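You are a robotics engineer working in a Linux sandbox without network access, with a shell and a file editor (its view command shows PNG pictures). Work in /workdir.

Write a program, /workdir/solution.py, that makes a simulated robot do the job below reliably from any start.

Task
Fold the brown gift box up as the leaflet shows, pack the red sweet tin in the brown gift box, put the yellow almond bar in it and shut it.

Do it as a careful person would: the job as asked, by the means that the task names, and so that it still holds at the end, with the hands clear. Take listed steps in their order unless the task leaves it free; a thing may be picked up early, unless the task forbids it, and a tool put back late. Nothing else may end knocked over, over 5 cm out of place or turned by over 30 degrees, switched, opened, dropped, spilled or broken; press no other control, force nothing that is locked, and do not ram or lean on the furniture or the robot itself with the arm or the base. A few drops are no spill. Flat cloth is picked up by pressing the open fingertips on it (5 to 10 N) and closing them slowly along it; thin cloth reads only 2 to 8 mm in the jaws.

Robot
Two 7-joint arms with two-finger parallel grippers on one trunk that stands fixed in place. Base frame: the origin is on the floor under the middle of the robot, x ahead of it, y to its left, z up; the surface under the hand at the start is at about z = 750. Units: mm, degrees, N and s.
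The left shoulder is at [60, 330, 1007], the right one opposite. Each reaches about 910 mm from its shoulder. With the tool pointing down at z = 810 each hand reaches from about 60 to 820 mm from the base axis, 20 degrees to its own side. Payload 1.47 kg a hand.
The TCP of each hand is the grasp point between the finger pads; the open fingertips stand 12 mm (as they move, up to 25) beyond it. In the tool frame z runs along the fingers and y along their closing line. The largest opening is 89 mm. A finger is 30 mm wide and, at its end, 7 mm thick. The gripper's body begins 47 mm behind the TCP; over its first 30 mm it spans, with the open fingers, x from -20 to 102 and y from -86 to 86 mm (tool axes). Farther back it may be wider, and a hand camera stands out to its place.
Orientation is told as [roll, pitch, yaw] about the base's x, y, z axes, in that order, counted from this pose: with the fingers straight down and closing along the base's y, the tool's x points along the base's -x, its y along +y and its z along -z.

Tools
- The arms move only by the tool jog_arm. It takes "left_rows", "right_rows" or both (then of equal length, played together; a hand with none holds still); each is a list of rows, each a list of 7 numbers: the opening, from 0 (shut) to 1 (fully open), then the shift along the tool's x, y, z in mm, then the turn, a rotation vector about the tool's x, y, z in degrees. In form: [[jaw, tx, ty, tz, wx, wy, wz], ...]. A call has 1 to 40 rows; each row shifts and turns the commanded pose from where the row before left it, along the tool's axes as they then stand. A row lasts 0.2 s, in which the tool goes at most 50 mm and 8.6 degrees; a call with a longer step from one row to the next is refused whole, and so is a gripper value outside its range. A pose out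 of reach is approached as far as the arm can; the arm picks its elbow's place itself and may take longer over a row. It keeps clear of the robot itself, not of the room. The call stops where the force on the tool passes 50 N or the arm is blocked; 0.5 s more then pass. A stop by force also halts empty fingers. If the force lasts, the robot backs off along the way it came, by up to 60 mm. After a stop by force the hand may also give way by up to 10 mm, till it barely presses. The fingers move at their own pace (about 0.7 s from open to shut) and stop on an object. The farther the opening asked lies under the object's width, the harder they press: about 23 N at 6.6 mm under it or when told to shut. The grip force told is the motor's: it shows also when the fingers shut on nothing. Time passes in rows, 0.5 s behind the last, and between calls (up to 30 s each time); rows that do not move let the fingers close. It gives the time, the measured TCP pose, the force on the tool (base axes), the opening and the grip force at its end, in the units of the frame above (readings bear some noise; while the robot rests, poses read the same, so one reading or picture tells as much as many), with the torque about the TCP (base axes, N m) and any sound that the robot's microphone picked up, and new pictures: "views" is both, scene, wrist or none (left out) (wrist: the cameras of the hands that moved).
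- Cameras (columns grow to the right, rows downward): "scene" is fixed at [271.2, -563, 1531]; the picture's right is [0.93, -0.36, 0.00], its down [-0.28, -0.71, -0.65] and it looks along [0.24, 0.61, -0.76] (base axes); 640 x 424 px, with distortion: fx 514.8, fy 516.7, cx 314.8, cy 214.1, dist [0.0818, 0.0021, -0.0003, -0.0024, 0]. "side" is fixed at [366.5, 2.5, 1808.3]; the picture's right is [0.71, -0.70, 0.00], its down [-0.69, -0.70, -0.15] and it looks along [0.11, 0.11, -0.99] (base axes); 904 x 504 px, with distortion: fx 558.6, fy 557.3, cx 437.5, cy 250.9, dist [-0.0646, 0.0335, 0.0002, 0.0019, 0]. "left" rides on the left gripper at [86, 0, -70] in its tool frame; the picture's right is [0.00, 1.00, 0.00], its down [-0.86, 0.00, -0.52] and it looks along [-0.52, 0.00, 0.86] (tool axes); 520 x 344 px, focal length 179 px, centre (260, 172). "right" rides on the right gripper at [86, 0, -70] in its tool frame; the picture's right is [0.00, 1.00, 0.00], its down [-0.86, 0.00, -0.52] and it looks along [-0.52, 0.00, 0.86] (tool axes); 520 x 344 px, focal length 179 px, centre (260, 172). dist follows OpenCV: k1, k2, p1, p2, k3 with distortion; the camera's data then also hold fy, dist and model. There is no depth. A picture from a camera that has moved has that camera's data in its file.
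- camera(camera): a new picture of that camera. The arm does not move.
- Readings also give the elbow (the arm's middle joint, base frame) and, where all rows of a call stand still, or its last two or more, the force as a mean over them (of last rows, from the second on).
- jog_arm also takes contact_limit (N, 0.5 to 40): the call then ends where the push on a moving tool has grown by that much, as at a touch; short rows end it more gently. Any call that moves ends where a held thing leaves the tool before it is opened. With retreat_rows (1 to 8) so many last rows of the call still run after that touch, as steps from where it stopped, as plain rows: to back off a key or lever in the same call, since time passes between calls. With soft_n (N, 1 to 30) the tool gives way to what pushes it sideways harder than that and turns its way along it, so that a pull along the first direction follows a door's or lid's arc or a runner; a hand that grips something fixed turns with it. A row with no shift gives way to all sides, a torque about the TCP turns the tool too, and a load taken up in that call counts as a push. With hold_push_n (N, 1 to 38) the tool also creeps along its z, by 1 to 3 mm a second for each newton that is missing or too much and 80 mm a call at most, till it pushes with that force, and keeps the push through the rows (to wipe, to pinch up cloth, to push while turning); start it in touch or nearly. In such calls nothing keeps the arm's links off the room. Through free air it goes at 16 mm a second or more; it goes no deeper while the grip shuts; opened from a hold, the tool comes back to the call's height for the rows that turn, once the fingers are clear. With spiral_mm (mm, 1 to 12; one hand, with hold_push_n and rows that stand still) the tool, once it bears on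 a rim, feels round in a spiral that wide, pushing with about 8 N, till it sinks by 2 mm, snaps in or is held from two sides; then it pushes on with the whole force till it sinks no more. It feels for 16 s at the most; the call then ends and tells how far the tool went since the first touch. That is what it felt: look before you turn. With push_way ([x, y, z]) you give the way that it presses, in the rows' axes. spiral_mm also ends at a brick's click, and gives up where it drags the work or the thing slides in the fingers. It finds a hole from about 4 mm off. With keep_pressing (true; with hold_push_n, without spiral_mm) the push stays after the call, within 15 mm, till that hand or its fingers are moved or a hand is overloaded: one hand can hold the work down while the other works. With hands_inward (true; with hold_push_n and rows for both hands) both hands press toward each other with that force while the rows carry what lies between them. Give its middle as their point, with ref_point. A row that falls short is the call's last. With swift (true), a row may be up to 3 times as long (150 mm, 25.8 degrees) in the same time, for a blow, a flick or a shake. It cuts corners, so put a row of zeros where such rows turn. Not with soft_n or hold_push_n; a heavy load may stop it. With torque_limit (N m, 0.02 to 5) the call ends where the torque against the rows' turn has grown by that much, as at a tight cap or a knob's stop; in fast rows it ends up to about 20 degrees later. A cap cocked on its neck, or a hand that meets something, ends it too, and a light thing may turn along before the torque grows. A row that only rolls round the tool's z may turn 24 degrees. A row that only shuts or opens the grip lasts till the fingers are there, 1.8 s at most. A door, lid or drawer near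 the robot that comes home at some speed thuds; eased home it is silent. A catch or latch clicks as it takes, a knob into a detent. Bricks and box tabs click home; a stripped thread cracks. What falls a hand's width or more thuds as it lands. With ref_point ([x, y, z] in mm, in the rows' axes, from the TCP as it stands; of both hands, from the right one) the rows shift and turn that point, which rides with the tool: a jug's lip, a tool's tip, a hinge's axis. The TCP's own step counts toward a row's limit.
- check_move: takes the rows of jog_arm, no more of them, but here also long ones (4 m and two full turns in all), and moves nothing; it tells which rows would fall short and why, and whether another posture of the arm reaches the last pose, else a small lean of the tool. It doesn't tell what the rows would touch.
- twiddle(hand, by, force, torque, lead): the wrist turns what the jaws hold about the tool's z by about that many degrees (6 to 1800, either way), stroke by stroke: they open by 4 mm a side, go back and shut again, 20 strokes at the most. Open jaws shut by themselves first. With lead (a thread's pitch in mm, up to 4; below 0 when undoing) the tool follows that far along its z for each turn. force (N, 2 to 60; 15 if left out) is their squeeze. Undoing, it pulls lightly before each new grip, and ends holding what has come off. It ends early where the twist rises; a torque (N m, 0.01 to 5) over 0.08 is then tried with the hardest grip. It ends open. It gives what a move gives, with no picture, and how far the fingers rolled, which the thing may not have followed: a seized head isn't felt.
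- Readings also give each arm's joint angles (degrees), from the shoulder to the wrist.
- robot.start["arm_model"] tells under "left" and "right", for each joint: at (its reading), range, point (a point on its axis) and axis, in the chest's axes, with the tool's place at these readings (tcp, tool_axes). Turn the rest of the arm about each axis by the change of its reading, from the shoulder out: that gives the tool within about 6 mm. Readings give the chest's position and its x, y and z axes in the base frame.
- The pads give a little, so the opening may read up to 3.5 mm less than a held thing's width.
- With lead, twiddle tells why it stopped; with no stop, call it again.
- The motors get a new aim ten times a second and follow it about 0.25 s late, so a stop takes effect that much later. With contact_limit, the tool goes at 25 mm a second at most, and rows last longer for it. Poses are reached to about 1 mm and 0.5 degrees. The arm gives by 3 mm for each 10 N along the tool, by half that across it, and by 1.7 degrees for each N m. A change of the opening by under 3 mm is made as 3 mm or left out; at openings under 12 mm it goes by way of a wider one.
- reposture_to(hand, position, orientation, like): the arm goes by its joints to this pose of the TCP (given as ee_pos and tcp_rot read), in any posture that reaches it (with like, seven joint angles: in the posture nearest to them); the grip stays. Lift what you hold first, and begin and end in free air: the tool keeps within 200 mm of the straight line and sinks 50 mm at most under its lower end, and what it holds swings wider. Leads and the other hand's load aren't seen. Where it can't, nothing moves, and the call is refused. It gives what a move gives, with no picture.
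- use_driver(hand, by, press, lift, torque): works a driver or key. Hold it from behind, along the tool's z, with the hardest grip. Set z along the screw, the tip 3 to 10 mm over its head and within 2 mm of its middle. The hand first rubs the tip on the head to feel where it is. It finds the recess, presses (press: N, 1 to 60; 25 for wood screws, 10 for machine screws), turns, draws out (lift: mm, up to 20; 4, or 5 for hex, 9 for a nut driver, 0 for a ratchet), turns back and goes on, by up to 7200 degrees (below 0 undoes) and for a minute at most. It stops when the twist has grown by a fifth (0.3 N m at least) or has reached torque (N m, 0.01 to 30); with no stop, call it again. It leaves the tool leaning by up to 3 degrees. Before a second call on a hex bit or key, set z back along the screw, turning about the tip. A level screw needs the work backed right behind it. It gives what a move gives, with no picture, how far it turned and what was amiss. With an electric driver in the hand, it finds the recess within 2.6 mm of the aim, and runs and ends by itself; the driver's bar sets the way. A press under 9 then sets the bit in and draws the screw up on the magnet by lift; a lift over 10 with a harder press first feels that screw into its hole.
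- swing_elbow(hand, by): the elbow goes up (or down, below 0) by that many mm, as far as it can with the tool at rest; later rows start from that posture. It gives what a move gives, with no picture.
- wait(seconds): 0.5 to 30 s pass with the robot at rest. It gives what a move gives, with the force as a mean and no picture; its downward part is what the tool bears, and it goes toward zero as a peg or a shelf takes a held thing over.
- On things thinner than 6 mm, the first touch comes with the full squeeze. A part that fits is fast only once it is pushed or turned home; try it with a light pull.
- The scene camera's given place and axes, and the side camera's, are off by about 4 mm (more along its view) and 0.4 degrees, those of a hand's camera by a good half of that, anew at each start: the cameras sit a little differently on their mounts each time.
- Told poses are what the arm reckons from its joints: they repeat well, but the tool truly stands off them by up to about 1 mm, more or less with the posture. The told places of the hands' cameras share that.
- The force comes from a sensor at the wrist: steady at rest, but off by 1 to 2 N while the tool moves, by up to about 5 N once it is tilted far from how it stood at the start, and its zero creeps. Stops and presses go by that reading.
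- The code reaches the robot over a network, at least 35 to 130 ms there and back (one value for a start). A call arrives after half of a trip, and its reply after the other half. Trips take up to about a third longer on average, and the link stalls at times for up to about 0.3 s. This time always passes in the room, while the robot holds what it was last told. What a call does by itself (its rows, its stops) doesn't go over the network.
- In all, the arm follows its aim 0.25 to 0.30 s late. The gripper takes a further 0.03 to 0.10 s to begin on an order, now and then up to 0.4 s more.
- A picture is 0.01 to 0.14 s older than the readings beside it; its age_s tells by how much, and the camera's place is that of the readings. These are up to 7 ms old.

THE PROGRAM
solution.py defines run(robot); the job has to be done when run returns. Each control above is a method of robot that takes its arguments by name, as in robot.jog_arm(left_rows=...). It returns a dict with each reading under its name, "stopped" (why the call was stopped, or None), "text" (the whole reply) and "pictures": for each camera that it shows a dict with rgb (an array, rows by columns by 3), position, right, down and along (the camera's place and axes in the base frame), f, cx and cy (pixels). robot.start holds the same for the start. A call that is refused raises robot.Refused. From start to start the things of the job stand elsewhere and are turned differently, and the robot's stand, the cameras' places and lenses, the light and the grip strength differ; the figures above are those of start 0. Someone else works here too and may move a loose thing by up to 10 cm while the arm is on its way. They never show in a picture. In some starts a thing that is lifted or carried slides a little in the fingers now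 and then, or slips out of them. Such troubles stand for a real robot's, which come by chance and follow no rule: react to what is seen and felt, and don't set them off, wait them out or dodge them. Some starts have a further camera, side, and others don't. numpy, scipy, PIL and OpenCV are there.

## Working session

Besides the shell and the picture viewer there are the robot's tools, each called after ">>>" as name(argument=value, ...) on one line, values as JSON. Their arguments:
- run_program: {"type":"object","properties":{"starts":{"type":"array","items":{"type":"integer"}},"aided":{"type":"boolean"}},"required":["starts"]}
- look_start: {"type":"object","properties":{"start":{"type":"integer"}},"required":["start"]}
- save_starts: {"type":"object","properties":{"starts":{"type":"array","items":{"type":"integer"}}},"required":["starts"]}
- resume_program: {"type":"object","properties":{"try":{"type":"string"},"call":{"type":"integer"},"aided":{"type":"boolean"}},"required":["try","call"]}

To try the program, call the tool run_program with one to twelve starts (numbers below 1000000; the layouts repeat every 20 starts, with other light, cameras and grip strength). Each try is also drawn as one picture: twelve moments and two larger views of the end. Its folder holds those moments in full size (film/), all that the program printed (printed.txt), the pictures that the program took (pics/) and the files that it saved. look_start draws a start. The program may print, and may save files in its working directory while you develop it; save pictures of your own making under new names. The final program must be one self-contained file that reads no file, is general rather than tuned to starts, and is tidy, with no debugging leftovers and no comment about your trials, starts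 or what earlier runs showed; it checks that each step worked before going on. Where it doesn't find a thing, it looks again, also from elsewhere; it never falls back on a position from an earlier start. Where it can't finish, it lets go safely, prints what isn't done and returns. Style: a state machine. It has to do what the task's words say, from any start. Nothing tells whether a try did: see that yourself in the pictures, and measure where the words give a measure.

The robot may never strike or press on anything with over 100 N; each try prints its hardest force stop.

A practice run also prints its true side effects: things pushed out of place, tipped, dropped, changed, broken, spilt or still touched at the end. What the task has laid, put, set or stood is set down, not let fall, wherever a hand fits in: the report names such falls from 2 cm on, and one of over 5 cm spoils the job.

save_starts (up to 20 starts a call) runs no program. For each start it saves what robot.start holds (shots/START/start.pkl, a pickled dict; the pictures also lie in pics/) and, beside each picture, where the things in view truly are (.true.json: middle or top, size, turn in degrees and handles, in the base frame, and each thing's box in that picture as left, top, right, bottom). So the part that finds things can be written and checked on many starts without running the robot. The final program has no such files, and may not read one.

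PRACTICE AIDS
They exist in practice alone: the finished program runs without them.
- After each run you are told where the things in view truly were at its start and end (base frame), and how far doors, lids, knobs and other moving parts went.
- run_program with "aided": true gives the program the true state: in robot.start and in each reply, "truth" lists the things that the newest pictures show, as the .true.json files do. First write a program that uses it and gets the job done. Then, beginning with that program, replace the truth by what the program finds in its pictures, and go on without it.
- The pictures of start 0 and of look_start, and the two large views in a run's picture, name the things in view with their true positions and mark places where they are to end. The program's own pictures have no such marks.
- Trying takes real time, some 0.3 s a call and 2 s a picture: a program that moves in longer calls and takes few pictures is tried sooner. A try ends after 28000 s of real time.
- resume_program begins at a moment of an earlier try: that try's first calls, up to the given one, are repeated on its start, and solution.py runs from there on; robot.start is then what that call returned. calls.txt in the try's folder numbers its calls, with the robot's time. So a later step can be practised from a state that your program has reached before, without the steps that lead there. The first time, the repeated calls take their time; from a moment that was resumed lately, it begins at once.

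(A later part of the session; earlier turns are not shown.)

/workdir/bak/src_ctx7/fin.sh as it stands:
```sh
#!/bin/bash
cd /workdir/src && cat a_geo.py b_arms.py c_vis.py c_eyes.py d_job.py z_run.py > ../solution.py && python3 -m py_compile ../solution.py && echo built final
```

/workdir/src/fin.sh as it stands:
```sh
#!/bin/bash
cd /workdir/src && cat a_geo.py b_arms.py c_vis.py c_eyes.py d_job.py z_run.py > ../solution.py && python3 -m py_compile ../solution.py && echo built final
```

```bash
cd /workdir; sed -n 305,365p src/d_job.py; cat src/c_vis.py src/c_eyes.py
```

```text
        down_the_lid = [on_wall(105, 120, 100, (22, 50)), on_wall(112, 90, 75, (25, 35)), on_wall(120)]
        arms.go(near, *map(under_wing, (52, 64, 76, 88, 100)), *down_the_lid)
        arms.go(near, on_wall(135, 55, lean=(12, 12)), on_wall(150, 55, lean=(12, 12)), step=10)
        self.bear_down(near, 1, (0, 7), 159, 33)
        arms.wait(1)
        arms.go(near, on_wall(125))
        self.angles.update({'back': 95, 'front': 62, ('back ear', 1): -39, ('back ear', -1): -39})
        arms.fly({near.hand: down_the_lid[1::-1] + [under_wing(95), under_wing(80), under_wing(78, 210)]})
        arms.back_off(far, 0, 0, 60)
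        return self.check_back

    # ------------------------------------------------------------ ears

    def check_ears(self):
        if min(self.measure(('front ear', self.side), -5, 40), self.measure(('back ear', self.side), -39, 0, 40)) < 65:
            return self.fold_ears
        self.eared.append(self.side)
        if -self.side in self.eared:
            return self.check_side
        self.side = -self.side
        return self.check_ears

    def fold_ears(self):
        arms = self.arms

        def ear(side, end, angle):
            late = np.interp(angle * end, (0, 70), (0, 1))
            radius = np.interp(angle, (60, 90, 105, 125, 160), (40, 30, 22, 23, 36))
            lean = np.interp(angle, (80, 130), (55, 45)) if end > 0 else 47
            return flap_pose(side, vec(64 * end, 94.5, 24.5), vec(0, 1, 0), vec(-end, 0, 0), angle, radius,
                             (-18 * late, lean), 13 * late)

        def behind(side, end, x, y=0, z=0):
            return side.moved(ear(side, end, 0), end * x, y, z)

        self.hold_front_wall(lambda side: self.by_parking(side, 0) + [behind(side, -1, 30, 110, 60)])
        near, far = self.sides()
        inward = vec(min(self.edge.origin[0] + 145, 470) - self.box.origin[0], 0, 0)
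        if inward[0] > 10:
            arms.go(far, shifted(front_grip(far, up=2), inward), shifted(front_grip(far), inward), step=20)
            self.box = self.box.at(*self.box.axes.T @ inward)
        near, far = self.look()
        if self.angles['front ear', near.side] < 65:
            arms.fly({near.hand: [behind(near, -1, 30, 60, 20)]})
            arms.go(near, behind(near, -1, 25), *[ear(near, -1, a) for a in (*range(0, 141, 20), 155, 168)], rest=2)
            self.angles['front ear', near.side] = 88
            arms.go(near, *[ear(near, -1, a) for a in (140, 120, 100, 80, 60)])
        arms.fly({near.hand: [near.moved(ear(near, -1, 60), 0, 70, 40), behind(near, 1, 0, 100, 50),
                              behind(near, 1, 70, 90, 30), behind(near, 1, 70, 40, 5)]})
        arms.go(near, behind(near, 1, 65, -18), behind(near, 1, 30, -10),
                *[ear(near, 1, a) for a in (*range(0, 141, 20), 152, 163)], rest=8)
        self.angles['back ear', near.side], self.angles['back'] = 85, 82
        arms.go(near, *[ear(near, 1, a) for a in (140, 120, 100, 80, 55)], near.moved(ear(near, 1, 55), 0, 70, 25))
        return self.check_ears

    # ------------------------------------------------------------ side walls

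    def check_side(self):
        s = self.side
        if ('outer', s) not in self.angles:
            return self.raise_side

# ---------------------------------------------------------------- vision

class Shape:
    """A thing made of flat panels joined by creases, with the ranges of hue that it shows
    and the faintest that its colour gets."""

    def __init__(self, panels, hues, height, thickness, faintest=0.16):
        self.panels, self.hues, self.height, self.thickness, self.faintest = panels, hues, height, thickness, faintest
        self.rims = {name: self.along_rim(np.array(panel[3], float)) for name, panel in panels.items()}

    @staticmethod
    def along_rim(outline):
        """Points along a convex outline, and the way out of it at each."""
        points, outward = [], []
        for start, end in zip(outline, np.roll(outline, -1, 0)):
            length = np.linalg.norm(end - start)
            count = math.ceil(length / 6)
            normal = vec(end[1] - start[1], start[0] - end[0]) / length
            points += [start + (end - start) * (k + 0.5) / count for k in range(count)]
            outward += [normal * np.sign(normal @ (start - outline.mean(0)))] * count
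        return np.array(points), np.array(outward)

    def placed(self, frame, angles):
        """Each panel's axes and origin, with its creases folded by these angles."""
        placed = {None: (frame.axes, frame.point(0, 0, self.height))}
        for name, (parent, crease, (dx, dy), _) in self.panels.items():
            axes, origin = placed[parent]
            folded = axes @ turn(dy * angles.get(name, 0), -dx * angles.get(name, 0), 0)
            placed[name] = folded, origin + (axes - folded) @ vec(*crease, 0)
        del placed[None]
        return placed

    def probes(self, frame, angles):
        """Points that should show the shape's colour, and points that should not."""
        points = []
        for name, (axes, origin) in self.placed(frame, angles).items():
            rim = self.rims[name][0]
            middle, count = rim.mean(0), round(cv2.contourArea(rim.astype(np.float32)) ** 0.5 / 8)
            points += [origin + axes[:, :2] @ (middle + (rim[k * len(rim) // count] - middle) * (0.8, 0.45)[k % 2])
                       for k in range(count)]
        return np.array(points), np.zeros((0, 3))

    def covers(self, placed, eye, points):
        """Whether the rays from the eye through these points meet any panel."""
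        hit = np.zeros(len(points), bool)
        for name, (axes, origin) in placed.items():
            start, rays = (eye - origin) @ axes, (points - eye) @ axes
            reach = -start[2] / (rays[:, 2] + 1e-9)
            rim, outward = self.rims[name]
            beyond = (start[:2] + reach[:, None] * rays[:, :2]) @ outward.T - (rim * outward).sum(1)
            hit |= (reach > 0) & (beyond.max(1) < 2 * self.thickness / 3)
        return hit

    def hangs_on(self, name, crease):
        return name is not None and (name == crease or self.hangs_on(self.panels[name][0], crease))


class Item(Shape):
    """A small block to be packed. Where only its lid is coloured, `lid` is that lid's height."""

    def __init__(self, name, size, hues, corner=0, lid=0, **colour):
        self.name, (self.length, self.width, height) = name, size
        x, y = self.length / 2, self.width / 2
        half = [(-x, y - corner), (corner - x, y), (x - corner, y), (x, y - corner)] if corner else [(-x, y), (x, y)]
        panels = {'top': (None, (0, 0), (1, 0), across(*half))}
        for s in () if lid else (1, -1):
            panels['end', s] = ('top', (s * x, 0), (s, 0), across((s * x, y), (s * (x + height), y)))
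            panels['side', s] = ('top', (0, s * y), (0, s),
                                 [(-x, s * y), (x, s * y), (x, s * (y + height)), (-x, s * (y + height))])
        self.angles = {name: -90 for name in panels if name != 'top'}
        super().__init__(panels, hues, height - lid / 2, lid, **colour)

    def probes(self, frame, angles):
        rim, outward = self.rims['top']
        return [np.array([frame.point(*point, self.height) for point in points])
                for points in ((rim - 8 * outward)[::4], (rim + 14 * outward)[::4])]


class View:
    """A picture, with the place of its camera. Its colours are taken relative to the table's white."""

    def __init__(self, camera, picture, white=None):
        self.camera, self.picture, self.on_hand = camera, picture, camera in SIDE
        self.told_axes = np.array([picture[key] for key in ('right', 'down', 'along')], float).T
        self.mount(np.zeros(6))
        smooth = cv2.GaussianBlur(picture['rgb'].astype(np.float32), (0, 0), 0.7)
        red, green, blue = np.log(smooth + 4).transpose(2, 0, 1)
        tones = np.array([red - blue, green - blue, blue])
        if white is None:
            table = grid_of(np.arange(400, 700, 10.0), np.arange(-450, 450, 10.0), TABLE)
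            seen = np.array([self.sample(tone, table) for tone in tones]).T
            seen = seen[~np.isnan(seen[:, 0])]
            white = np.median(seen[seen[:, 2] >= np.median(seen[:, 2])], 0) if len(seen) else vec(0, 0, 5.2)
        self.white = white
        redness, greenness, self.light = tones - white[:, None, None]
        self.hue, self.colour = np.degrees(np.arctan2(greenness, redness)), np.hypot(redness, greenness)

    def mount(self, error):
        """Correct the camera's place by a shift and a turn in its own axes."""
        self.place = self.picture['position'] + self.told_axes @ error[:3]
        self.axes = self.told_axes @ turn(*error[3:])

    def sample(self, image, points):
        """The image's values where these points show; NaN where they are out of view."""
        local = (points - self.place) @ self.axes
        x, y = np.moveaxis(local[..., :2] / np.maximum(local[..., 2:], 1e-3), -1, 0)
        k1, k2, p1, p2, k3 = self.picture.get('dist', np.zeros(5))
        r2 = np.minimum(x * x + y * y, 4)
        bulge = 1 + r2 * (k1 + r2 * (k2 + r2 * k3))
        fx, fy = self.picture['f'], self.picture.get('fy', self.picture['f'])
        column = (x * bulge + 2 * p1 * x * y + p2 * (r2 + 2 * x * x)) * fx + self.picture['cx']
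        row = (y * bulge + p1 * (r2 + 2 * y * y) + 2 * p2 * x * y) * fy + self.picture['cy']
        return ndimage.map_coordinates(image, [row - 0.5, column - 0.5], order=1, cval=np.nan)

    def paint(self, shape):
        """1 where the picture has the shape's colour, 0 elsewhere, and NaN where a gripper may be in the way."""
        within = np.max([np.minimum(self.hue - low, high - self.hue) for low, high in shape.hues], 0)
        paint = np.clip((self.colour / shape.faintest - 1) / 0.875, 0, 1) * np.clip(within / 3 + 0.5, 0, 1)
        paint[(self.light < -1.4) & (self.colour < 0.3)] = np.nan
        if self.on_hand:
            paint[int(0.85 * len(paint)):] = np.nan
        return paint


def search(shape, angles, views, around, radius, swing):
    """The places within a radius and a swing of yaw around a frame where the shape's colours show, best first."""
    steps, yaws = np.arange(-radius, radius + 1, 10), around.yaw + np.arange(-swing, swing + 1, 6)
    grid = grid_of(steps, steps, 0) + around.origin
    grid = grid[np.hypot(*grid[:, :2].T) < REACH]
    paints = [view.paint(shape) for view in views]

    def share(points):
        seen = np.hstack([view.sample(paint, grid[:, None] + points) for view, paint in zip(views, paints)])
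        return np.nansum(seen, 1) / ((~np.isnan(seen)).sum(1) + 0.15 * len(points) + 0.01)

    scores = np.array([np.subtract(*map(share, shape.probes(Frame(0, 0, yaw, z=0), angles))) for yaw in yaws])
    while scores.max() > 0.25:
        yaw, place = np.unravel_index(scores.argmax(), scores.shape)
        yield Frame(*grid[place, :2], yaws[yaw], z=around.origin[2])
        scores[:, np.linalg.norm(grid - grid[place], axis=1) < 50] = 0


def outline_errors(shape, placed, view, paint, reach):
    """Where the shape should stand out against its background: the points, their panels, the way out
    of the shape there (one pixel long), and by how many pixels the picture's edge lies beyond them."""
    names = [name for name in placed for _ in shape.rims[name][0]]
    points, outward, normals = (np.vstack(part) for part in zip(*[
        (origin + shape.rims[name][0] @ axes[:, :2].T, shape.rims[name][1] @ axes[:, :2].T,
         np.tile(axes[:, 2], (len(shape.rims[name][0]), 1))) for name, (axes, origin) in placed.items()]))
    rays = points - view.place
    across_ray = np.cross(rays, np.cross(normals, outward))
    across_ray *= (np.sign((across_ray * outward).sum(1)) / np.linalg.norm(across_ray, axis=1))[:, None]
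    points = points + across_ray * np.abs((across_ray * normals).sum(1, keepdims=True)) * shape.thickness / 2
    pixel = across_ray * np.linalg.norm(rays, axis=1, keepdims=True) / view.picture['f']
    free = ~np.isnan(view.sample(view.hue, points)) & (np.linalg.norm(rays, axis=1) > 60)
    for gap in (2, 5):
        free[free] = ~shape.covers(placed, view.place, (points + across_ray * shape.thickness + gap * pixel)[free])
    points, pixel, names = points[free], pixel[free], [name for name, keep in zip(names, free) if keep]
    steps = np.arange(-reach - 3, reach + 3, 0.5) + 0.25
    profile = view.sample(paint, points[:, None] + steps[:, None] * pixel[:, None])
    means = np.lib.stride_tricks.sliding_window_view(profile, 6, axis=1).mean(2)
    inside, outside, offsets = means[:, :-6], means[:, 6:], steps[6:-5] - 0.25
    drop = np.nan_to_num(inside - outside)
    best = np.arange(len(points)), (drop * (1 - 0.3 * (offsets / reach) ** 2)).argmax(1)
    errors = np.where(drop[best] > 0.6, offsets[best[1]] + 3 * (inside + outside - 1)[best], np.inf)
    errors[np.isnan(profile[:, len(steps) // 2 - 4:len(steps) // 2 + 4]).any(1) & np.isinf(errors)] = np.nan
    return points, names, pixel, errors


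class Fit:
    """A shape's place, and the angles of its loose creases, fitted to its outline in some views.
    The errors of the cameras' mounts are fitted along, starting from what is known of them."""

    def __init__(self, shape, views, frame, angles, loose, mounts):
        creases, known = list(loose), len(mounts.errors)
        guess = np.r_[mounts.errors, frame.origin[:2], frame.yaw, [angles.get(name, 0) for name in creases]]
        prior = np.diag(np.r_[np.zeros(known), 1 / vec(60, 60, 30, *loose.values()) ** 2])
        prior[:known, :known] = np.linalg.inv(mounts.doubt)
        paints, state = [view.paint(shape) for view in views], guess.copy()
        for reach in (20, 16, 12, 9, 6, 5, 4, 4, None):
            self.frame = Frame(*state[known:known + 3], z=frame.origin[2])
            self.angles = {**angles, **dict(zip(creases, state[known + 3:]))}
            if reach is None:
                break
            placed = shape.placed(self.frame, self.angles)
            normal, pull, self.matched, self.missed = prior.copy(), prior @ (guess - state), 0, 0
            for view, paint in zip(views, paints):
                own = mounts.part(view.camera)
                view.mount(state[own])
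                points, names, pixel, errors = outline_errors(shape, placed, view, paint, reach)
                slope = pixel / (pixel ** 2).sum(1, keepdims=True)

                def turning(centre, axis):
                    return np.radians(np.cross(points - centre, slope) @ axis)

                rates = np.zeros((len(points), len(state)))
                rates[:, own] = -np.c_[slope @ view.axes, turning(view.place, view.axes)]
                rates[:, known:known + 3] = np.c_[slope[:, :2], turning(self.frame.origin, vec(0, 0, 1))]
                for k, crease in enumerate(creases):
                    (axes, origin), (_, at, (dx, dy), _) = placed[crease], shape.panels[crease]
                    moved = {name: shape.hangs_on(name, crease) for name in placed}
                    rates[:, known + 3 + k] = (turning(origin + axes @ vec(*at, 0), axes @ vec(dy, -dx, 0))
                                               * [moved[name] for name in names])
                found = np.isfinite(errors)
                weights = 1 / (1 + (errors[found] / (reach / 4)) ** 2) / (reach / 1.6) ** 2
                normal += rates[found].T * weights @ rates[found]
                pull += rates[found].T * weights @ errors[found]
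                self.matched += (np.abs(errors) < 2).sum()
                self.missed += (np.abs(errors) >= 2).sum()
            doubt = np.linalg.inv(normal)
            state += doubt @ pull
        self.mounts = Mounts(state[:known], doubt[:known, :known])
        self.share = self.matched / max(self.matched + self.missed, 1)
        self.score = self.matched - self.missed / 2


class Mounts:
    """What is known of how far each camera sits off its told place: a shift and a turn, with their covariance."""

    CAMERAS = {'left': 0.6, 'right': 0.6, 'scene': 1, 'side': 1}

    def __init__(self, errors=None, doubt=None):
        usual = np.concatenate([size * vec(3, 3, 5, 0.35, 0.35, 0.35) for size in self.CAMERAS.values()])
        self.errors = 0 * usual if errors is None else errors
        self.doubt = np.diag(usual ** 2) if doubt is None else doubt + np.diag((usual * 0.1) ** 2)

    def part(self, camera):
        first = 6 * list(self.CAMERAS).index(camera)
        return slice(first, first + 6)


BOX = Shape(PANELS, [(24, 36)], 1.5, 3)
TIN = Item('the tin', (92, 56, 20), [(-65, 19)], corner=6, lid=5, faintest=0.06)
BAR = Item('the bar', (110, 44, 18), [(17, 28), (35, 47)])


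class Eyes:
    """Takes pictures and finds things in them."""

    def __init__(self, robot):
        self.robot, self.mounts, self.whites = robot, Mounts(), {}
        self.cameras = list(robot.start['pictures'])
        self.views = [self.view(camera, picture) for camera, picture in robot.start['pictures'].items()]

    def view(self, camera, picture):
        view = View(camera, picture, self.whites.get(camera))
        view.mount(self.mounts.errors[self.mounts.part(camera)])
        self.whites[camera] = view.white
        return view

    def look(self, *cameras):
        self.views = [self.view(camera, self.robot.camera(camera=camera)['pictures'][camera])
                      for camera in cameras or self.cameras]

    def table_edge(self, behind):
        """A frame on the table's front edge, straight in front of a point; X leads onto the table."""
        xs, ys = np.arange(behind[0] - 300, behind[0] - 90), np.arange(-400.0, 401, 8)
        best = (0, None)
        for yaw in np.arange(-15, 15.1, 0.75):
            points = np.stack(np.broadcast_arrays(xs[:, None] - ys * sin(yaw), behind[1] + ys * cos(yaw), TABLE), -1)
            rise = np.zeros(len(xs) - 4)
            for view in self.views:
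                light = view.sample(view.light, points)
                rise += np.nansum(np.clip(light[4:] - light[:-4], -0.12, 0.12) * (light[4:] > -0.8), 1)
            if rise.max() > best[0]:
                best = rise.max(), Frame(xs[rise.argmax() + 2], behind[1], yaw)
        return best[1] if best[0] > 5 else None

    def find_box(self, around, radius, swing, outcomes):
        """The box's fit near a frame, for the best of some sets of angles; the first set is the likeliest."""
        def fitted(frame, angles):
            loose = {name: 10 if name in angles and name not in SIDE_WALLS else 2 for name in PANELS if name != 'floor'}
            return Fit(BOX, self.views, frame, angles, loose, self.mounts)

        starts = [around, *islice(search(BOX, outcomes[0], self.views, around, radius, swing), 1)]
        fit = max((fitted(start, outcomes[0]) for start in starts), key=lambda fit: fit.score)
        rivals = [fitted(fit.frame, angles) for angles in outcomes[1:]]
        better = [rival for rival in rivals if rival.score > fit.score + 20 and rival.missed < fit.missed - 5]
        fit = max([fit] + better, key=lambda fit: fit.score)
        if fit.matched < 120 or fit.share < 0.3:
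            return None
        if fit.share > 0.6:
            self.mounts = fit.mounts
        return fit

    def find_item(self, item, around, radius, swing=90):
        """The item's frame, from the one picture that shows it best and nearest."""
        best = 0, None
        for view in self.views:
            for start in (around, *islice(search(item, item.angles, [view], around, radius, swing), 3)):
                fit = Fit(item, [view], start, item.angles, {}, self.mounts)
                merit = fit.score / np.linalg.norm(view.place - fit.frame.origin)
                if fit.matched > 20 and fit.share > 0.55 and merit > best[0]:
                    best = merit, fit.frame
        return best[1]
```

```bash
cd /workdir && cp -r src bak/src_ctx8 && python3 - <<'E'
import re
for f in ['a_geo','b_arms','c_vis','c_eyes','d_job','z_run']:
    p=f'src/{f}.py'; t=open(p).read().strip('\n')+'\n'
    if f!='a_geo': t='\n\n'+t
    open(p,'w').write(t)
E
cd src && ./fin.sh && cd .. && grep -n -i "truth\|pickle\|open(\|debug\|start [0-9]\|run 0" solution.py; awk 'length>120' solution.py | wc -l; wc -l solution.py; python3 -m pyflakes solution.py 2>&1 | head; cp solution.py bak/final_v1.py
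```

```text
built final
0
1287 solution.py
python3.13: No module named pyflakes
```

>>> run_program(starts=[1000,1021,1042,1063,1084,1105,1126,1147,1168,1189,1210,1231], aided=false)

```text
start 1000: the program ran to its end; ended at 371 s after 257 calls; force stops 0; side effects: none; picture: runs/043_start1000/film.png
truly, at the start (base frame, mm): brown gift box middle [467.0, 54.0, 751.0], turned -83.0 degrees; red sweet tin middle [487.0, 353.0, 760.0], turned -94.0 degrees; brown gift box inside top [471.0, 54.0, 753.0], turned -83.0 degrees; yellow almond bar middle [493.0, -254.0, 759.0], turned -91.0 degrees; brown gift box right inner wall middle [491.0, -144.0, 751.0], turned to 0.0 degrees (shut 90.0, open 0.0); brown gift box right wall top middle [487.0, -110.0, 751.0], turned to 0.0 degrees (shut 90.0, open 0.0); brown gift box right front ear middle [388.0, -80.0, 751.0], turned to -0.0 degrees (shut 90.0, open 0.0); brown gift box right outer wall middle [482.0, -75.0, 751.0], turned to 0.0 degrees (shut 90.0, open 0.0); brown gift box right back ear middle [575.0, -58.0, 751.0], turned to 0.0 degrees (shut 90.0, open 0.0); brown gift box left front ear middle [358.0, 165.0, 751.0], turned to -0.0 degrees (shut 90.0, open 0.0); brown gift box front wall middle [372.0, 42.0, 751.0], turned to 0.0 degrees (shut 90.0, open 0.0); brown gift box left outer wall middle [451.0, 183.0, 751.0], turned to 0.0 degrees (shut 90.0, open 0.0); brown gift box left wall top middle [447.0, 217.0, 751.0], turned to 0.0 degrees (shut 90.0, open 0.0); brown gift box left inner wall middle [443.0, 251.0, 751.0], turned to 0.0 degrees (shut 90.0, open 0.0); brown gift box back wall middle [562.0, 65.0, 751.0], turned to -0.0 degrees (shut 90.0, open 0.0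); brown gift box right lid wing middle [669.0, -33.0, 751.0], turned to 0.0 degrees (shut 90.0, open 0.0)
truly, at the end (base frame, mm): brown gift box middle [460.0, 61.0, 751.0], turned -88.0 degrees; brown gift box left wall top middle [458.0, 156.0, 814.0], turned to 91.2 degrees (shut 90.0, open 0.0); brown gift box right wall top middle [463.0, -35.0, 815.0], turned to 89.5 degrees (shut 90.0, open 0.0); brown gift box left outer wall middle [457.0, 159.0, 783.0], turned to 89.6 degrees (shut 90.0, open 0.0); brown gift box right outer wall middle [463.0, -38.0, 783.0], turned to 89.6 degrees (shut 90.0, open 0.0); brown gift box left inner wall middle [458.0, 152.0, 783.0], turned to 88.1 degrees (shut 90.0, open 0.0); brown gift box right inner wall middle [463.0, -31.0, 784.0], turned to 89.9 degrees (shut 90.0, open 0.0); brown gift box left lid wing middle [458.0, 143.0, 789.0], turned to 100.0 degrees (shut 90.0, open 0.0); brown gift box right lid wing middle [462.0, -21.0, 789.0], turned to 103.1 degrees (shut 90.0, open 0.0); brown gift box lid middle [461.0, 61.0, 812.0], turned to 90.9 degrees (shut 90.0, open 0.0); brown gift box front wall middle [396.0, 59.0, 783.0], turned to 89.2 degrees (shut 90.0, open 0.0); brown gift box tuck flap middle [399.0, 59.0, 782.0], turned to 88.7 degrees (shut 90.0, open 0.0); brown gift box back wall middle [524.0, 62.0, 783.0], turned to 91.2 degrees (shut 90.0, open 0.0); lid middle [785.0, 325.0, 849.0], turned -75.0 degrees; carob jar middle [785.0, 325.0, 801.0], turned -75.0 degrees; small dish middle [785.0, -295.0, 763.0], turned -90.0 degrees
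truly, parts that move: brown gift box right inner wall turns from 90 (shut) to 0 (open) degrees: 0 at the start, 0 to 108.9 on the way, 89.9 at the end; brown gift box right wall top turns from 90 (shut) to 0 (open) degrees: 0 at the start, 0 to 91.3 on the way, 89.5 at the end; brown gift box right front ear turns from 90 (shut) to 0 (open) degrees: -0 at the start, -15.7 to 163.7 on the way, 89.6 at the end; brown gift box right outer wall turns from 90 (shut) to 0 (open) degrees: 0 at the start, 0 to 90.4 on the way, 89.6 at the end; brown gift box right back ear turns from 90 (shut) to 0 (open) degrees: 0 at the start, -78.3 to 156.6 on the way, 89.6 at the end; brown gift box left front ear turns from 90 (shut) to 0 (open) degrees: -0 at the start, -15.7 to 163 on the way, 89.6 at the end; brown gift box front wall turns from 90 (shut) to 0 (open) degrees: 0 at the start, 0 to 142.6 on the way, 89.2 at the end; brown gift box left outer wall turns from 90 (shut) to 0 (open) degrees: 0 at the start, 0 to 90.4 on the way, 89.6 at the end
The box is folded, packed and shut.

start 1021: the program ran to its end; ended at 367 s after 255 calls; force stops 0; side effects: none; picture: runs/043_start1021/film.png
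truly, at the start (base frame, mm): brown gift box middle [523.0, 21.0, 751.0], turned -94.0 degrees; red sweet tin middle [530.0, 304.0, 760.0], turned -87.0 degrees; brown gift box inside top [527.0, 20.0, 753.0], turned -94.0 degrees; yellow almond bar middle [550.0, -310.0, 759.0], turned -90.0 degrees; brown gift box left front ear middle [436.0, 150.0, 751.0], turned to -0.0 degrees (shut 90.0, open 0.0); brown gift box left inner wall middle [535.0, 219.0, 751.0], turned to 0.0 degrees (shut 90.0, open 0.0); brown gift box left wall top middle [533.0, 185.0, 751.0], turned to 0.0 degrees (shut 90.0, open 0.0); brown gift box left outer wall middle [531.0, 150.0, 751.0], turned to 0.0 degrees (shut 90.0, open 0.0); brown gift box right inner wall middle [511.0, -178.0, 751.0], turned to 0.0 degrees (shut 90.0, open 0.0); brown gift box right front ear middle [421.0, -97.0, 751.0], turned to -0.0 degrees (shut 90.0, open 0.0); brown gift box right wall top middle [513.0, -144.0, 751.0], turned to 0.0 degrees (shut 90.0, open 0.0); brown gift box right outer wall middle [515.0, -109.0, 751.0], turned to 0.0 degrees (shut 90.0, open 0.0); brown gift box front wall middle [428.0, 26.0, 751.0], turned to 0.0 degrees (shut 90.0, open 0.0); brown gift box left back ear middle [624.0, 138.0, 751.0], turned to 0.0 degrees (shut 90.0, open 0.0); brown gift box right back ear middle [609.0, -109.0, 751.0], turned to 0.0 degrees (shut 90.0, open 0.0); brown gift box back wall middle [618.0, 15.0, 751.0], turned to -0.0 degrees (shut 90.0, open 0.0)
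truly, at the end (base frame, mm): brown gift box middle [478.0, 32.0, 751.0], turned -91.0 degrees; brown gift box left wall top middle [480.0, 127.0, 814.0], turned to 90.7 degrees (shut 90.0, open 0.0); brown gift box right wall top middle [477.0, -64.0, 815.0], turned to 88.4 degrees (shut 90.0, open 0.0); brown gift box left outer wall middle [480.0, 130.0, 783.0], turned to 89.6 degrees (shut 90.0, open 0.0); brown gift box right outer wall middle [477.0, -67.0, 783.0], turned to 89.6 degrees (shut 90.0, open 0.0); brown gift box left inner wall middle [479.0, 123.0, 783.0], turned to 88.7 degrees (shut 90.0, open 0.0); brown gift box left lid wing middle [479.0, 114.0, 789.0], turned to 100.6 degrees (shut 90.0, open 0.0); brown gift box right inner wall middle [477.0, -60.0, 784.0], turned to 91.0 degrees (shut 90.0, open 0.0); brown gift box right lid wing middle [477.0, -50.0, 789.0], turned to 103.2 degrees (shut 90.0, open 0.0); brown gift box lid middle [479.0, 32.0, 812.0], turned to 90.9 degrees (shut 90.0, open 0.0); brown gift box front wall middle [414.0, 32.0, 783.0], turned to 89.2 degrees (shut 90.0, open 0.0); brown gift box tuck flap middle [417.0, 32.0, 782.0], turned to 88.7 degrees (shut 90.0, open 0.0); brown gift box back wall middle [542.0, 31.0, 783.0], turned to 91.2 degrees (shut 90.0, open 0.0); lid middle [835.0, 275.0, 849.0], turned -75.0 degrees; carob jar middle [835.0, 275.0, 801.0], turned -75.0 degrees; small dish middle [835.0, -345.0, 763.0], turned -90.0 degrees
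truly, parts that move: brown gift box left front ear turns from 90 (shut) to 0 (open) degrees: -0 at the start, -15.5 to 168.7 on the way, 89.6 at the end; brown gift box left inner wall turns from 90 (shut) to 0 (open) degrees: 0 at the start, 0 to 110.4 on the way, 88.7 at the end; brown gift box left wall top turns from 90 (shut) to 0 (open) degrees: 0 at the start, -0.3 to 99.4 on the way, 90.7 at the end; brown gift box left outer wall turns from 90 (shut) to 0 (open) degrees: 0 at the start, 0 to 90.4 on the way, 89.6 at the end; brown gift box right inner wall turns from 90 (shut) to 0 (open) degrees: 0 at the start, 0 to 109 on the way, 91 at the end; brown gift box right front ear turns from 90 (shut) to 0 (open) degrees: -0 at the start, -15.5 to 165.4 on the way, 89.6 at the end; brown gift box right wall top turns from 90 (shut) to 0 (open) degrees: 0 at the start, 0 to 89.7 on the way, 88.4 at the end; brown gift box right outer wall turns from 90 (shut) to 0 (open) degrees: 0 at the start, 0 to 90.4 on the way, 89.6 at the end
The box is folded, packed and shut.

start 1042: the program ran to its end; ended at 471 s after 320 calls; force stops 0; side effects: none; picture: runs/043_start1042/film.png
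truly, at the start (base frame, mm): brown gift box middle [531.0, -23.0, 751.0], turned -89.0 degrees; red sweet tin middle [528.0, 260.0, 760.0], turned -79.0 degrees; brown gift box inside top [535.0, -23.0, 753.0], turned -89.0 degrees; yellow almond bar middle [536.0, -359.0, 759.0], turned -93.0 degrees; brown gift box right front ear middle [439.0, -148.0, 751.0], turned to -0.0 degrees (shut 90.0, open 0.0); brown gift box right inner wall middle [534.0, -222.0, 751.0], turned to 0.0 degrees (shut 90.0, open 0.0); brown gift box right wall top middle [533.0, -188.0, 751.0], turned to 0.0 degrees (shut 90.0, open 0.0); brown gift box right outer wall middle [533.0, -153.0, 751.0], turned to 0.0 degrees (shut 90.0, open 0.0); brown gift box front wall middle [436.0, -24.0, 751.0], turned to 0.0 degrees (shut 90.0, open 0.0); brown gift box left front ear middle [436.0, 100.0, 751.0], turned to -0.0 degrees (shut 90.0, open 0.0); brown gift box right back ear middle [627.0, -145.0, 751.0], turned to 0.0 degrees (shut 90.0, open 0.0); brown gift box left wall top middle [529.0, 142.0, 751.0], turned to 0.0 degrees (shut 90.0, open 0.0); brown gift box left inner wall middle [529.0, 176.0, 751.0], turned to 0.0 degrees (shut 90.0, open 0.0); brown gift box left outer wall middle [530.0, 107.0, 751.0], turned to 0.0 degrees (shut 90.0, open 0.0); brown gift box back wall middle [627.0, -22.0, 751.0], turned to -0.0 degrees (shut 90.0, open 0.0); brown gift box right lid wing middle [723.0, -131.0, 751.0], turned to 0.0 degrees (shut 90.0, open 0.0)
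truly, at the end (base frame, mm): brown gift box middle [467.0, -25.0, 751.0], turned -93.0 degrees; brown gift box right wall top middle [463.0, -120.0, 814.0], turned to 90.9 degrees (shut 90.0, open 0.0); brown gift box left wall top middle [472.0, 70.0, 814.0], turned to 90.7 degrees (shut 90.0, open 0.0); brown gift box right outer wall middle [463.0, -123.0, 783.0], turned to 89.6 degrees (shut 90.0, open 0.0); brown gift box left outer wall middle [472.0, 73.0, 783.0], turned to 89.6 degrees (shut 90.0, open 0.0); brown gift box right inner wall middle [463.0, -116.0, 783.0], turned to 88.5 degrees (shut 90.0, open 0.0); brown gift box left inner wall middle [472.0, 66.0, 783.0], turned to 88.6 degrees (shut 90.0, open 0.0); brown gift box right lid wing middle [463.0, -108.0, 789.0], turned to 99.8 degrees (shut 90.0, open 0.0); brown gift box left lid wing middle [471.0, 57.0, 789.0], turned to 103.1 degrees (shut 90.0, open 0.0); brown gift box lid middle [468.0, -25.0, 812.0], turned to 91.0 degrees (shut 90.0, open 0.0); brown gift box front wall middle [403.0, -22.0, 783.0], turned to 89.3 degrees (shut 90.0, open 0.0); brown gift box tuck flap middle [406.0, -22.0, 782.0], turned to 88.6 degrees (shut 90.0, open 0.0); brown gift box back wall middle [531.0, -28.0, 783.0], turned to 91.1 degrees (shut 90.0, open 0.0); lid middle [835.0, 225.0, 849.0], turned -75.0 degrees; carob jar middle [835.0, 225.0, 801.0], turned -75.0 degrees; green napkin middle [785.0, 507.0, 768.0], its own corners [[673.0, 555.0, 754.0], [724.0, 482.0, 751.0], [826.0, 507.0, 751.0], [783.0, 621.0, 752.0]], 22% lying open
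truly, parts that move: brown gift box right front ear turns from 90 (shut) to 0 (open) degrees: -0 at the start, -17.6 to 166 on the way, 89.6 at the end; brown gift box right inner wall turns from 90 (shut) to 0 (open) degrees: 0 at the start, 0 to 110 on the way, 88.5 at the end; brown gift box right wall top turns from 90 (shut) to 0 (open) degrees: 0 at the start, -0.3 to 99.1 on the way, 90.9 at the end; brown gift box right outer wall turns from 90 (shut) to 0 (open) degrees: 0 at the start, 0 to 90.4 on the way, 89.6 at the end; brown gift box front wall turns from 90 (shut) to 0 (open) degrees: 0 at the start, 0 to 143.1 on the way, 89.3 at the end; brown gift box left front ear turns from 90 (shut) to 0 (open) degrees: -0 at the start, -17.6 to 167.7 on the way, 89.6 at the end; brown gift box right back ear turns from 90 (shut) to 0 (open) degrees: 0 at the start, -78.1 to 157.8 on the way, 89.6 at the end; brown gift box left wall top turns from 90 (shut) to 0 (open) degrees: 0 at the start, 0 to 94.5 on the way, 90.7 at the end
The box is folded, packed and shut.

start 1063: the program ran to its end; ended at 365 s after 262 calls; force stops 0; side effects: none; picture: runs/043_start1063/film.png
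truly, at the start (base frame, mm): brown gift box middle [572.0, -99.0, 751.0], turned -94.0 degrees; red sweet tin middle [595.0, 208.0, 760.0], turned -88.0 degrees; brown gift box inside top [576.0, -99.0, 753.0], turned -94.0 degrees; yellow almond bar middle [600.0, -410.0, 759.0], turned -90.0 degrees; brown gift box right front ear middle [470.0, -215.0, 751.0], turned to -0.0 degrees (shut 90.0, open 0.0); brown gift box right inner wall middle [559.0, -297.0, 751.0], turned to 0.0 degrees (shut 90.0, open 0.0); brown gift box right wall top middle [561.0, -263.0, 751.0], turned to 0.0 degrees (shut 90.0, open 0.0); brown gift box right outer wall middle [564.0, -228.0, 751.0], turned to 0.0 degrees (shut 90.0, open 0.0); brown gift box right back ear middle [658.0, -228.0, 751.0], turned to 0.0 degrees (shut 90.0, open 0.0); brown gift box front wall middle [477.0, -92.0, 751.0], turned to 0.0 degrees (shut 90.0, open 0.0); brown gift box back wall middle [668.0, -105.0, 751.0], turned to -0.0 degrees (shut 90.0, open 0.0); brown gift box right lid wing middle [755.0, -222.0, 751.0], turned to 0.0 degrees (shut 90.0, open 0.0); brown gift box left front ear middle [487.0, 31.0, 751.0], turned to -0.0 degrees (shut 90.0, open 0.0); brown gift box left outer wall middle [581.0, 31.0, 751.0], turned to 0.0 degrees (shut 90.0, open 0.0); brown gift box lid middle [762.0, -111.0, 751.0], turned to -0.0 degrees (shut 90.0, open 0.0)
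truly, at the end (base frame, mm): brown gift box left wall top middle [498.0, -7.0, 814.0], turned to 94.0 degrees (shut 90.0, open 0.0); brown gift box right wall top middle [497.0, -197.0, 814.0], turned to 90.9 degrees (shut 90.0, open 0.0); brown gift box left outer wall middle [498.0, -3.0, 783.0], turned to 89.6 degrees (shut 90.0, open 0.0); brown gift box right outer wall middle [497.0, -200.0, 783.0], turned to 89.6 degrees (shut 90.0, open 0.0); brown gift box right inner wall middle [497.0, -193.0, 783.0], turned to 88.4 degrees (shut 90.0, open 0.0); brown gift box left inner wall middle [498.0, -10.0, 783.0], turned to 85.3 degrees (shut 90.0, open 0.0); brown gift box right lid wing middle [497.0, -185.0, 789.0], turned to 99.7 degrees (shut 90.0, open 0.0); brown gift box left lid wing middle [498.0, -20.0, 789.0], turned to 102.8 degrees (shut 90.0, open 0.0); brown gift box lid middle [498.0, -102.0, 812.0], turned to 91.0 degrees (shut 90.0, open 0.0); brown gift box front wall middle [433.0, -101.0, 783.0], turned to 89.2 degrees (shut 90.0, open 0.0); brown gift box tuck flap middle [436.0, -101.0, 782.0], turned to 88.6 degrees (shut 90.0, open 0.0); brown gift box back wall middle [561.0, -102.0, 783.0], turned to 91.1 degrees (shut 90.0, open 0.0); lid middle [885.0, 175.0, 849.0], turned -75.0 degrees; carob jar middle [885.0, 175.0, 801.0], turned -75.0 degrees
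truly, parts that move: brown gift box right front ear turns from 90 (shut) to 0 (open) degrees: -0 at the start, -14.8 to 166.8 on the way, 89.6 at the end; brown gift box right inner wall turns from 90 (shut) to 0 (open) degrees: 0 at the start, 0 to 109.1 on the way, 88.4 at the end; brown gift box right wall top turns from 90 (shut) to 0 (open) degrees: 0 at the start, -0.3 to 99.3 on the way, 90.9 at the end; brown gift box right outer wall turns from 90 (shut) to 0 (open) degrees: 0 at the start, -0.1 to 90.4 on the way, 89.6 at the end; brown gift box right back ear turns from 90 (shut) to 0 (open) degrees: 0 at the start, -77.8 to 153.6 on the way, 89.6 at the end; brown gift box front wall turns from 90 (shut) to 0 (open) degrees: 0 at the start, 0 to 142.3 on the way, 89.2 at the end; brown gift box back wall turns from 90 (shut) to 0 (open) degrees: -0 at the start, -0 to 162.4 on the way, 91.1 at the end; brown gift box right lid wing turns from 90 (shut) to 0 (open) degrees: 0 at the start, 0 to 172 on the way, 99.7 at the end
The box is folded, packed and shut.

start 1084: the program ran to its end; ended at 395 s after 272 calls; force stops 0; side effects: none; picture: runs/043_start1084/film.png
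truly, at the start (base frame, mm): brown gift box middle [516.0, -102.0, 751.0], turned -74.0 degrees; red sweet tin middle [535.0, 204.0, 760.0], turned -77.0 degrees; brown gift box inside top [520.0, -101.0, 753.0], turned -74.0 degrees; yellow almond bar middle [542.0, -405.0, 759.0], turned -89.0 degrees; brown gift box left front ear middle [392.0, -9.0, 751.0], turned to -0.0 degrees (shut 90.0, open 0.0); brown gift box left inner wall middle [463.0, 89.0, 751.0], turned to 0.0 degrees (shut 90.0, open 0.0); brown gift box left wall top middle [472.0, 56.0, 751.0], turned to 0.0 degrees (shut 90.0, open 0.0); brown gift box right front ear middle [459.0, -247.0, 751.0], turned to -0.0 degrees (shut 90.0, open 0.0); brown gift box left outer wall middle [482.0, 23.0, 751.0], turned to 0.0 degrees (shut 90.0, open 0.0); brown gift box front wall middle [425.0, -128.0, 751.0], turned to 0.0 degrees (shut 90.0, open 0.0); brown gift box right outer wall middle [551.0, -228.0, 751.0], turned to 0.0 degrees (shut 90.0, open 0.0); brown gift box right wall top middle [561.0, -261.0, 751.0], turned to 0.0 degrees (shut 90.0, open 0.0); brown gift box left back ear middle [574.0, 42.0, 751.0], turned to 0.0 degrees (shut 90.0, open 0.0); brown gift box right inner wall middle [570.0, -294.0, 751.0], turned to 0.0 degrees (shut 90.0, open 0.0); brown gift box back wall middle [609.0, -77.0, 751.0], turned to -0.0 degrees (shut 90.0, open 0.0); brown gift box right back ear middle [640.0, -196.0, 751.0], turned to 0.0 degrees (shut 90.0, open 0.0)
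truly, at the end (base frame, mm): brown gift box right wall top middle [476.0, -199.0, 815.0], turned to 90.1 degrees (shut 90.0, open 0.0); brown gift box left wall top middle [476.0, -8.0, 814.0], turned to 91.5 degrees (shut 90.0, open 0.0); brown gift box right outer wall middle [476.0, -202.0, 783.0], turned to 89.6 degrees (shut 90.0, open 0.0); brown gift box left outer wall middle [476.0, -5.0, 783.0], turned to 89.6 degrees (shut 90.0, open 0.0); brown gift box right inner wall middle [476.0, -195.0, 783.0], turned to 89.2 degrees (shut 90.0, open 0.0); brown gift box left inner wall middle [476.0, -12.0, 783.0], turned to 87.9 degrees (shut 90.0, open 0.0); brown gift box right lid wing middle [475.0, -186.0, 789.0], turned to 99.8 degrees (shut 90.0, open 0.0); brown gift box left lid wing middle [476.0, -22.0, 789.0], turned to 103.1 degrees (shut 90.0, open 0.0); brown gift box lid middle [476.0, -103.0, 812.0], turned to 91.0 degrees (shut 90.0, open 0.0); brown gift box front wall middle [411.0, -103.0, 783.0], turned to 89.3 degrees (shut 90.0, open 0.0); brown gift box tuck flap middle [414.0, -103.0, 782.0], turned to 88.6 degrees (shut 90.0, open 0.0); brown gift box back wall middle [539.0, -104.0, 783.0], turned to 91.1 degrees (shut 90.0, open 0.0); lid middle [835.0, 175.0, 849.0], turned -75.0 degrees; carob jar middle [835.0, 175.0, 801.0], turned -75.0 degrees; small dish middle [835.0, -445.0, 763.0], turned -90.0 degrees
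truly, parts that move: brown gift box left front ear turns from 90 (shut) to 0 (open) degrees: -0 at the start, -13.4 to 166.8 on the way, 89.6 at the end; brown gift box left inner wall turns from 90 (shut) to 0 (open) degrees: 0 at the start, 0 to 109.9 on the way, 87.9 at the end; brown gift box left wall top turns from 90 (shut) to 0 (open) degrees: 0 at the start, 0 to 98.8 on the way, 91.5 at the end; brown gift box right front ear turns from 90 (shut) to 0 (open) degrees: -0 at the start, -13.4 to 164.9 on the way, 89.6 at the end; brown gift box left outer wall turns from 90 (shut) to 0 (open) degrees: 0 at the start, 0 to 90.4 on the way, 89.6 at the end; brown gift box front wall turns from 90 (shut) to 0 (open) degrees: 0 at the start, 0 to 141.5 on the way, 89.3 at the end; brown gift box right outer wall turns from 90 (shut) to 0 (open) degrees: 0 at the start, 0 to 90.4 on the way, 89.6 at the end; brown gift box right wall top turns from 90 (shut) to 0 (open) degrees: 0 at the start, -0.3 to 99.3 on the way, 90.1 at the end
While trying to pack the tin and the bar: the bar is no longer where it was.
The box is folded, packed and shut.

start 1105: the program ran to its end; ended at 363 s after 263 calls; force stops 0; side effects: none; picture: runs/043_start1105/film.png
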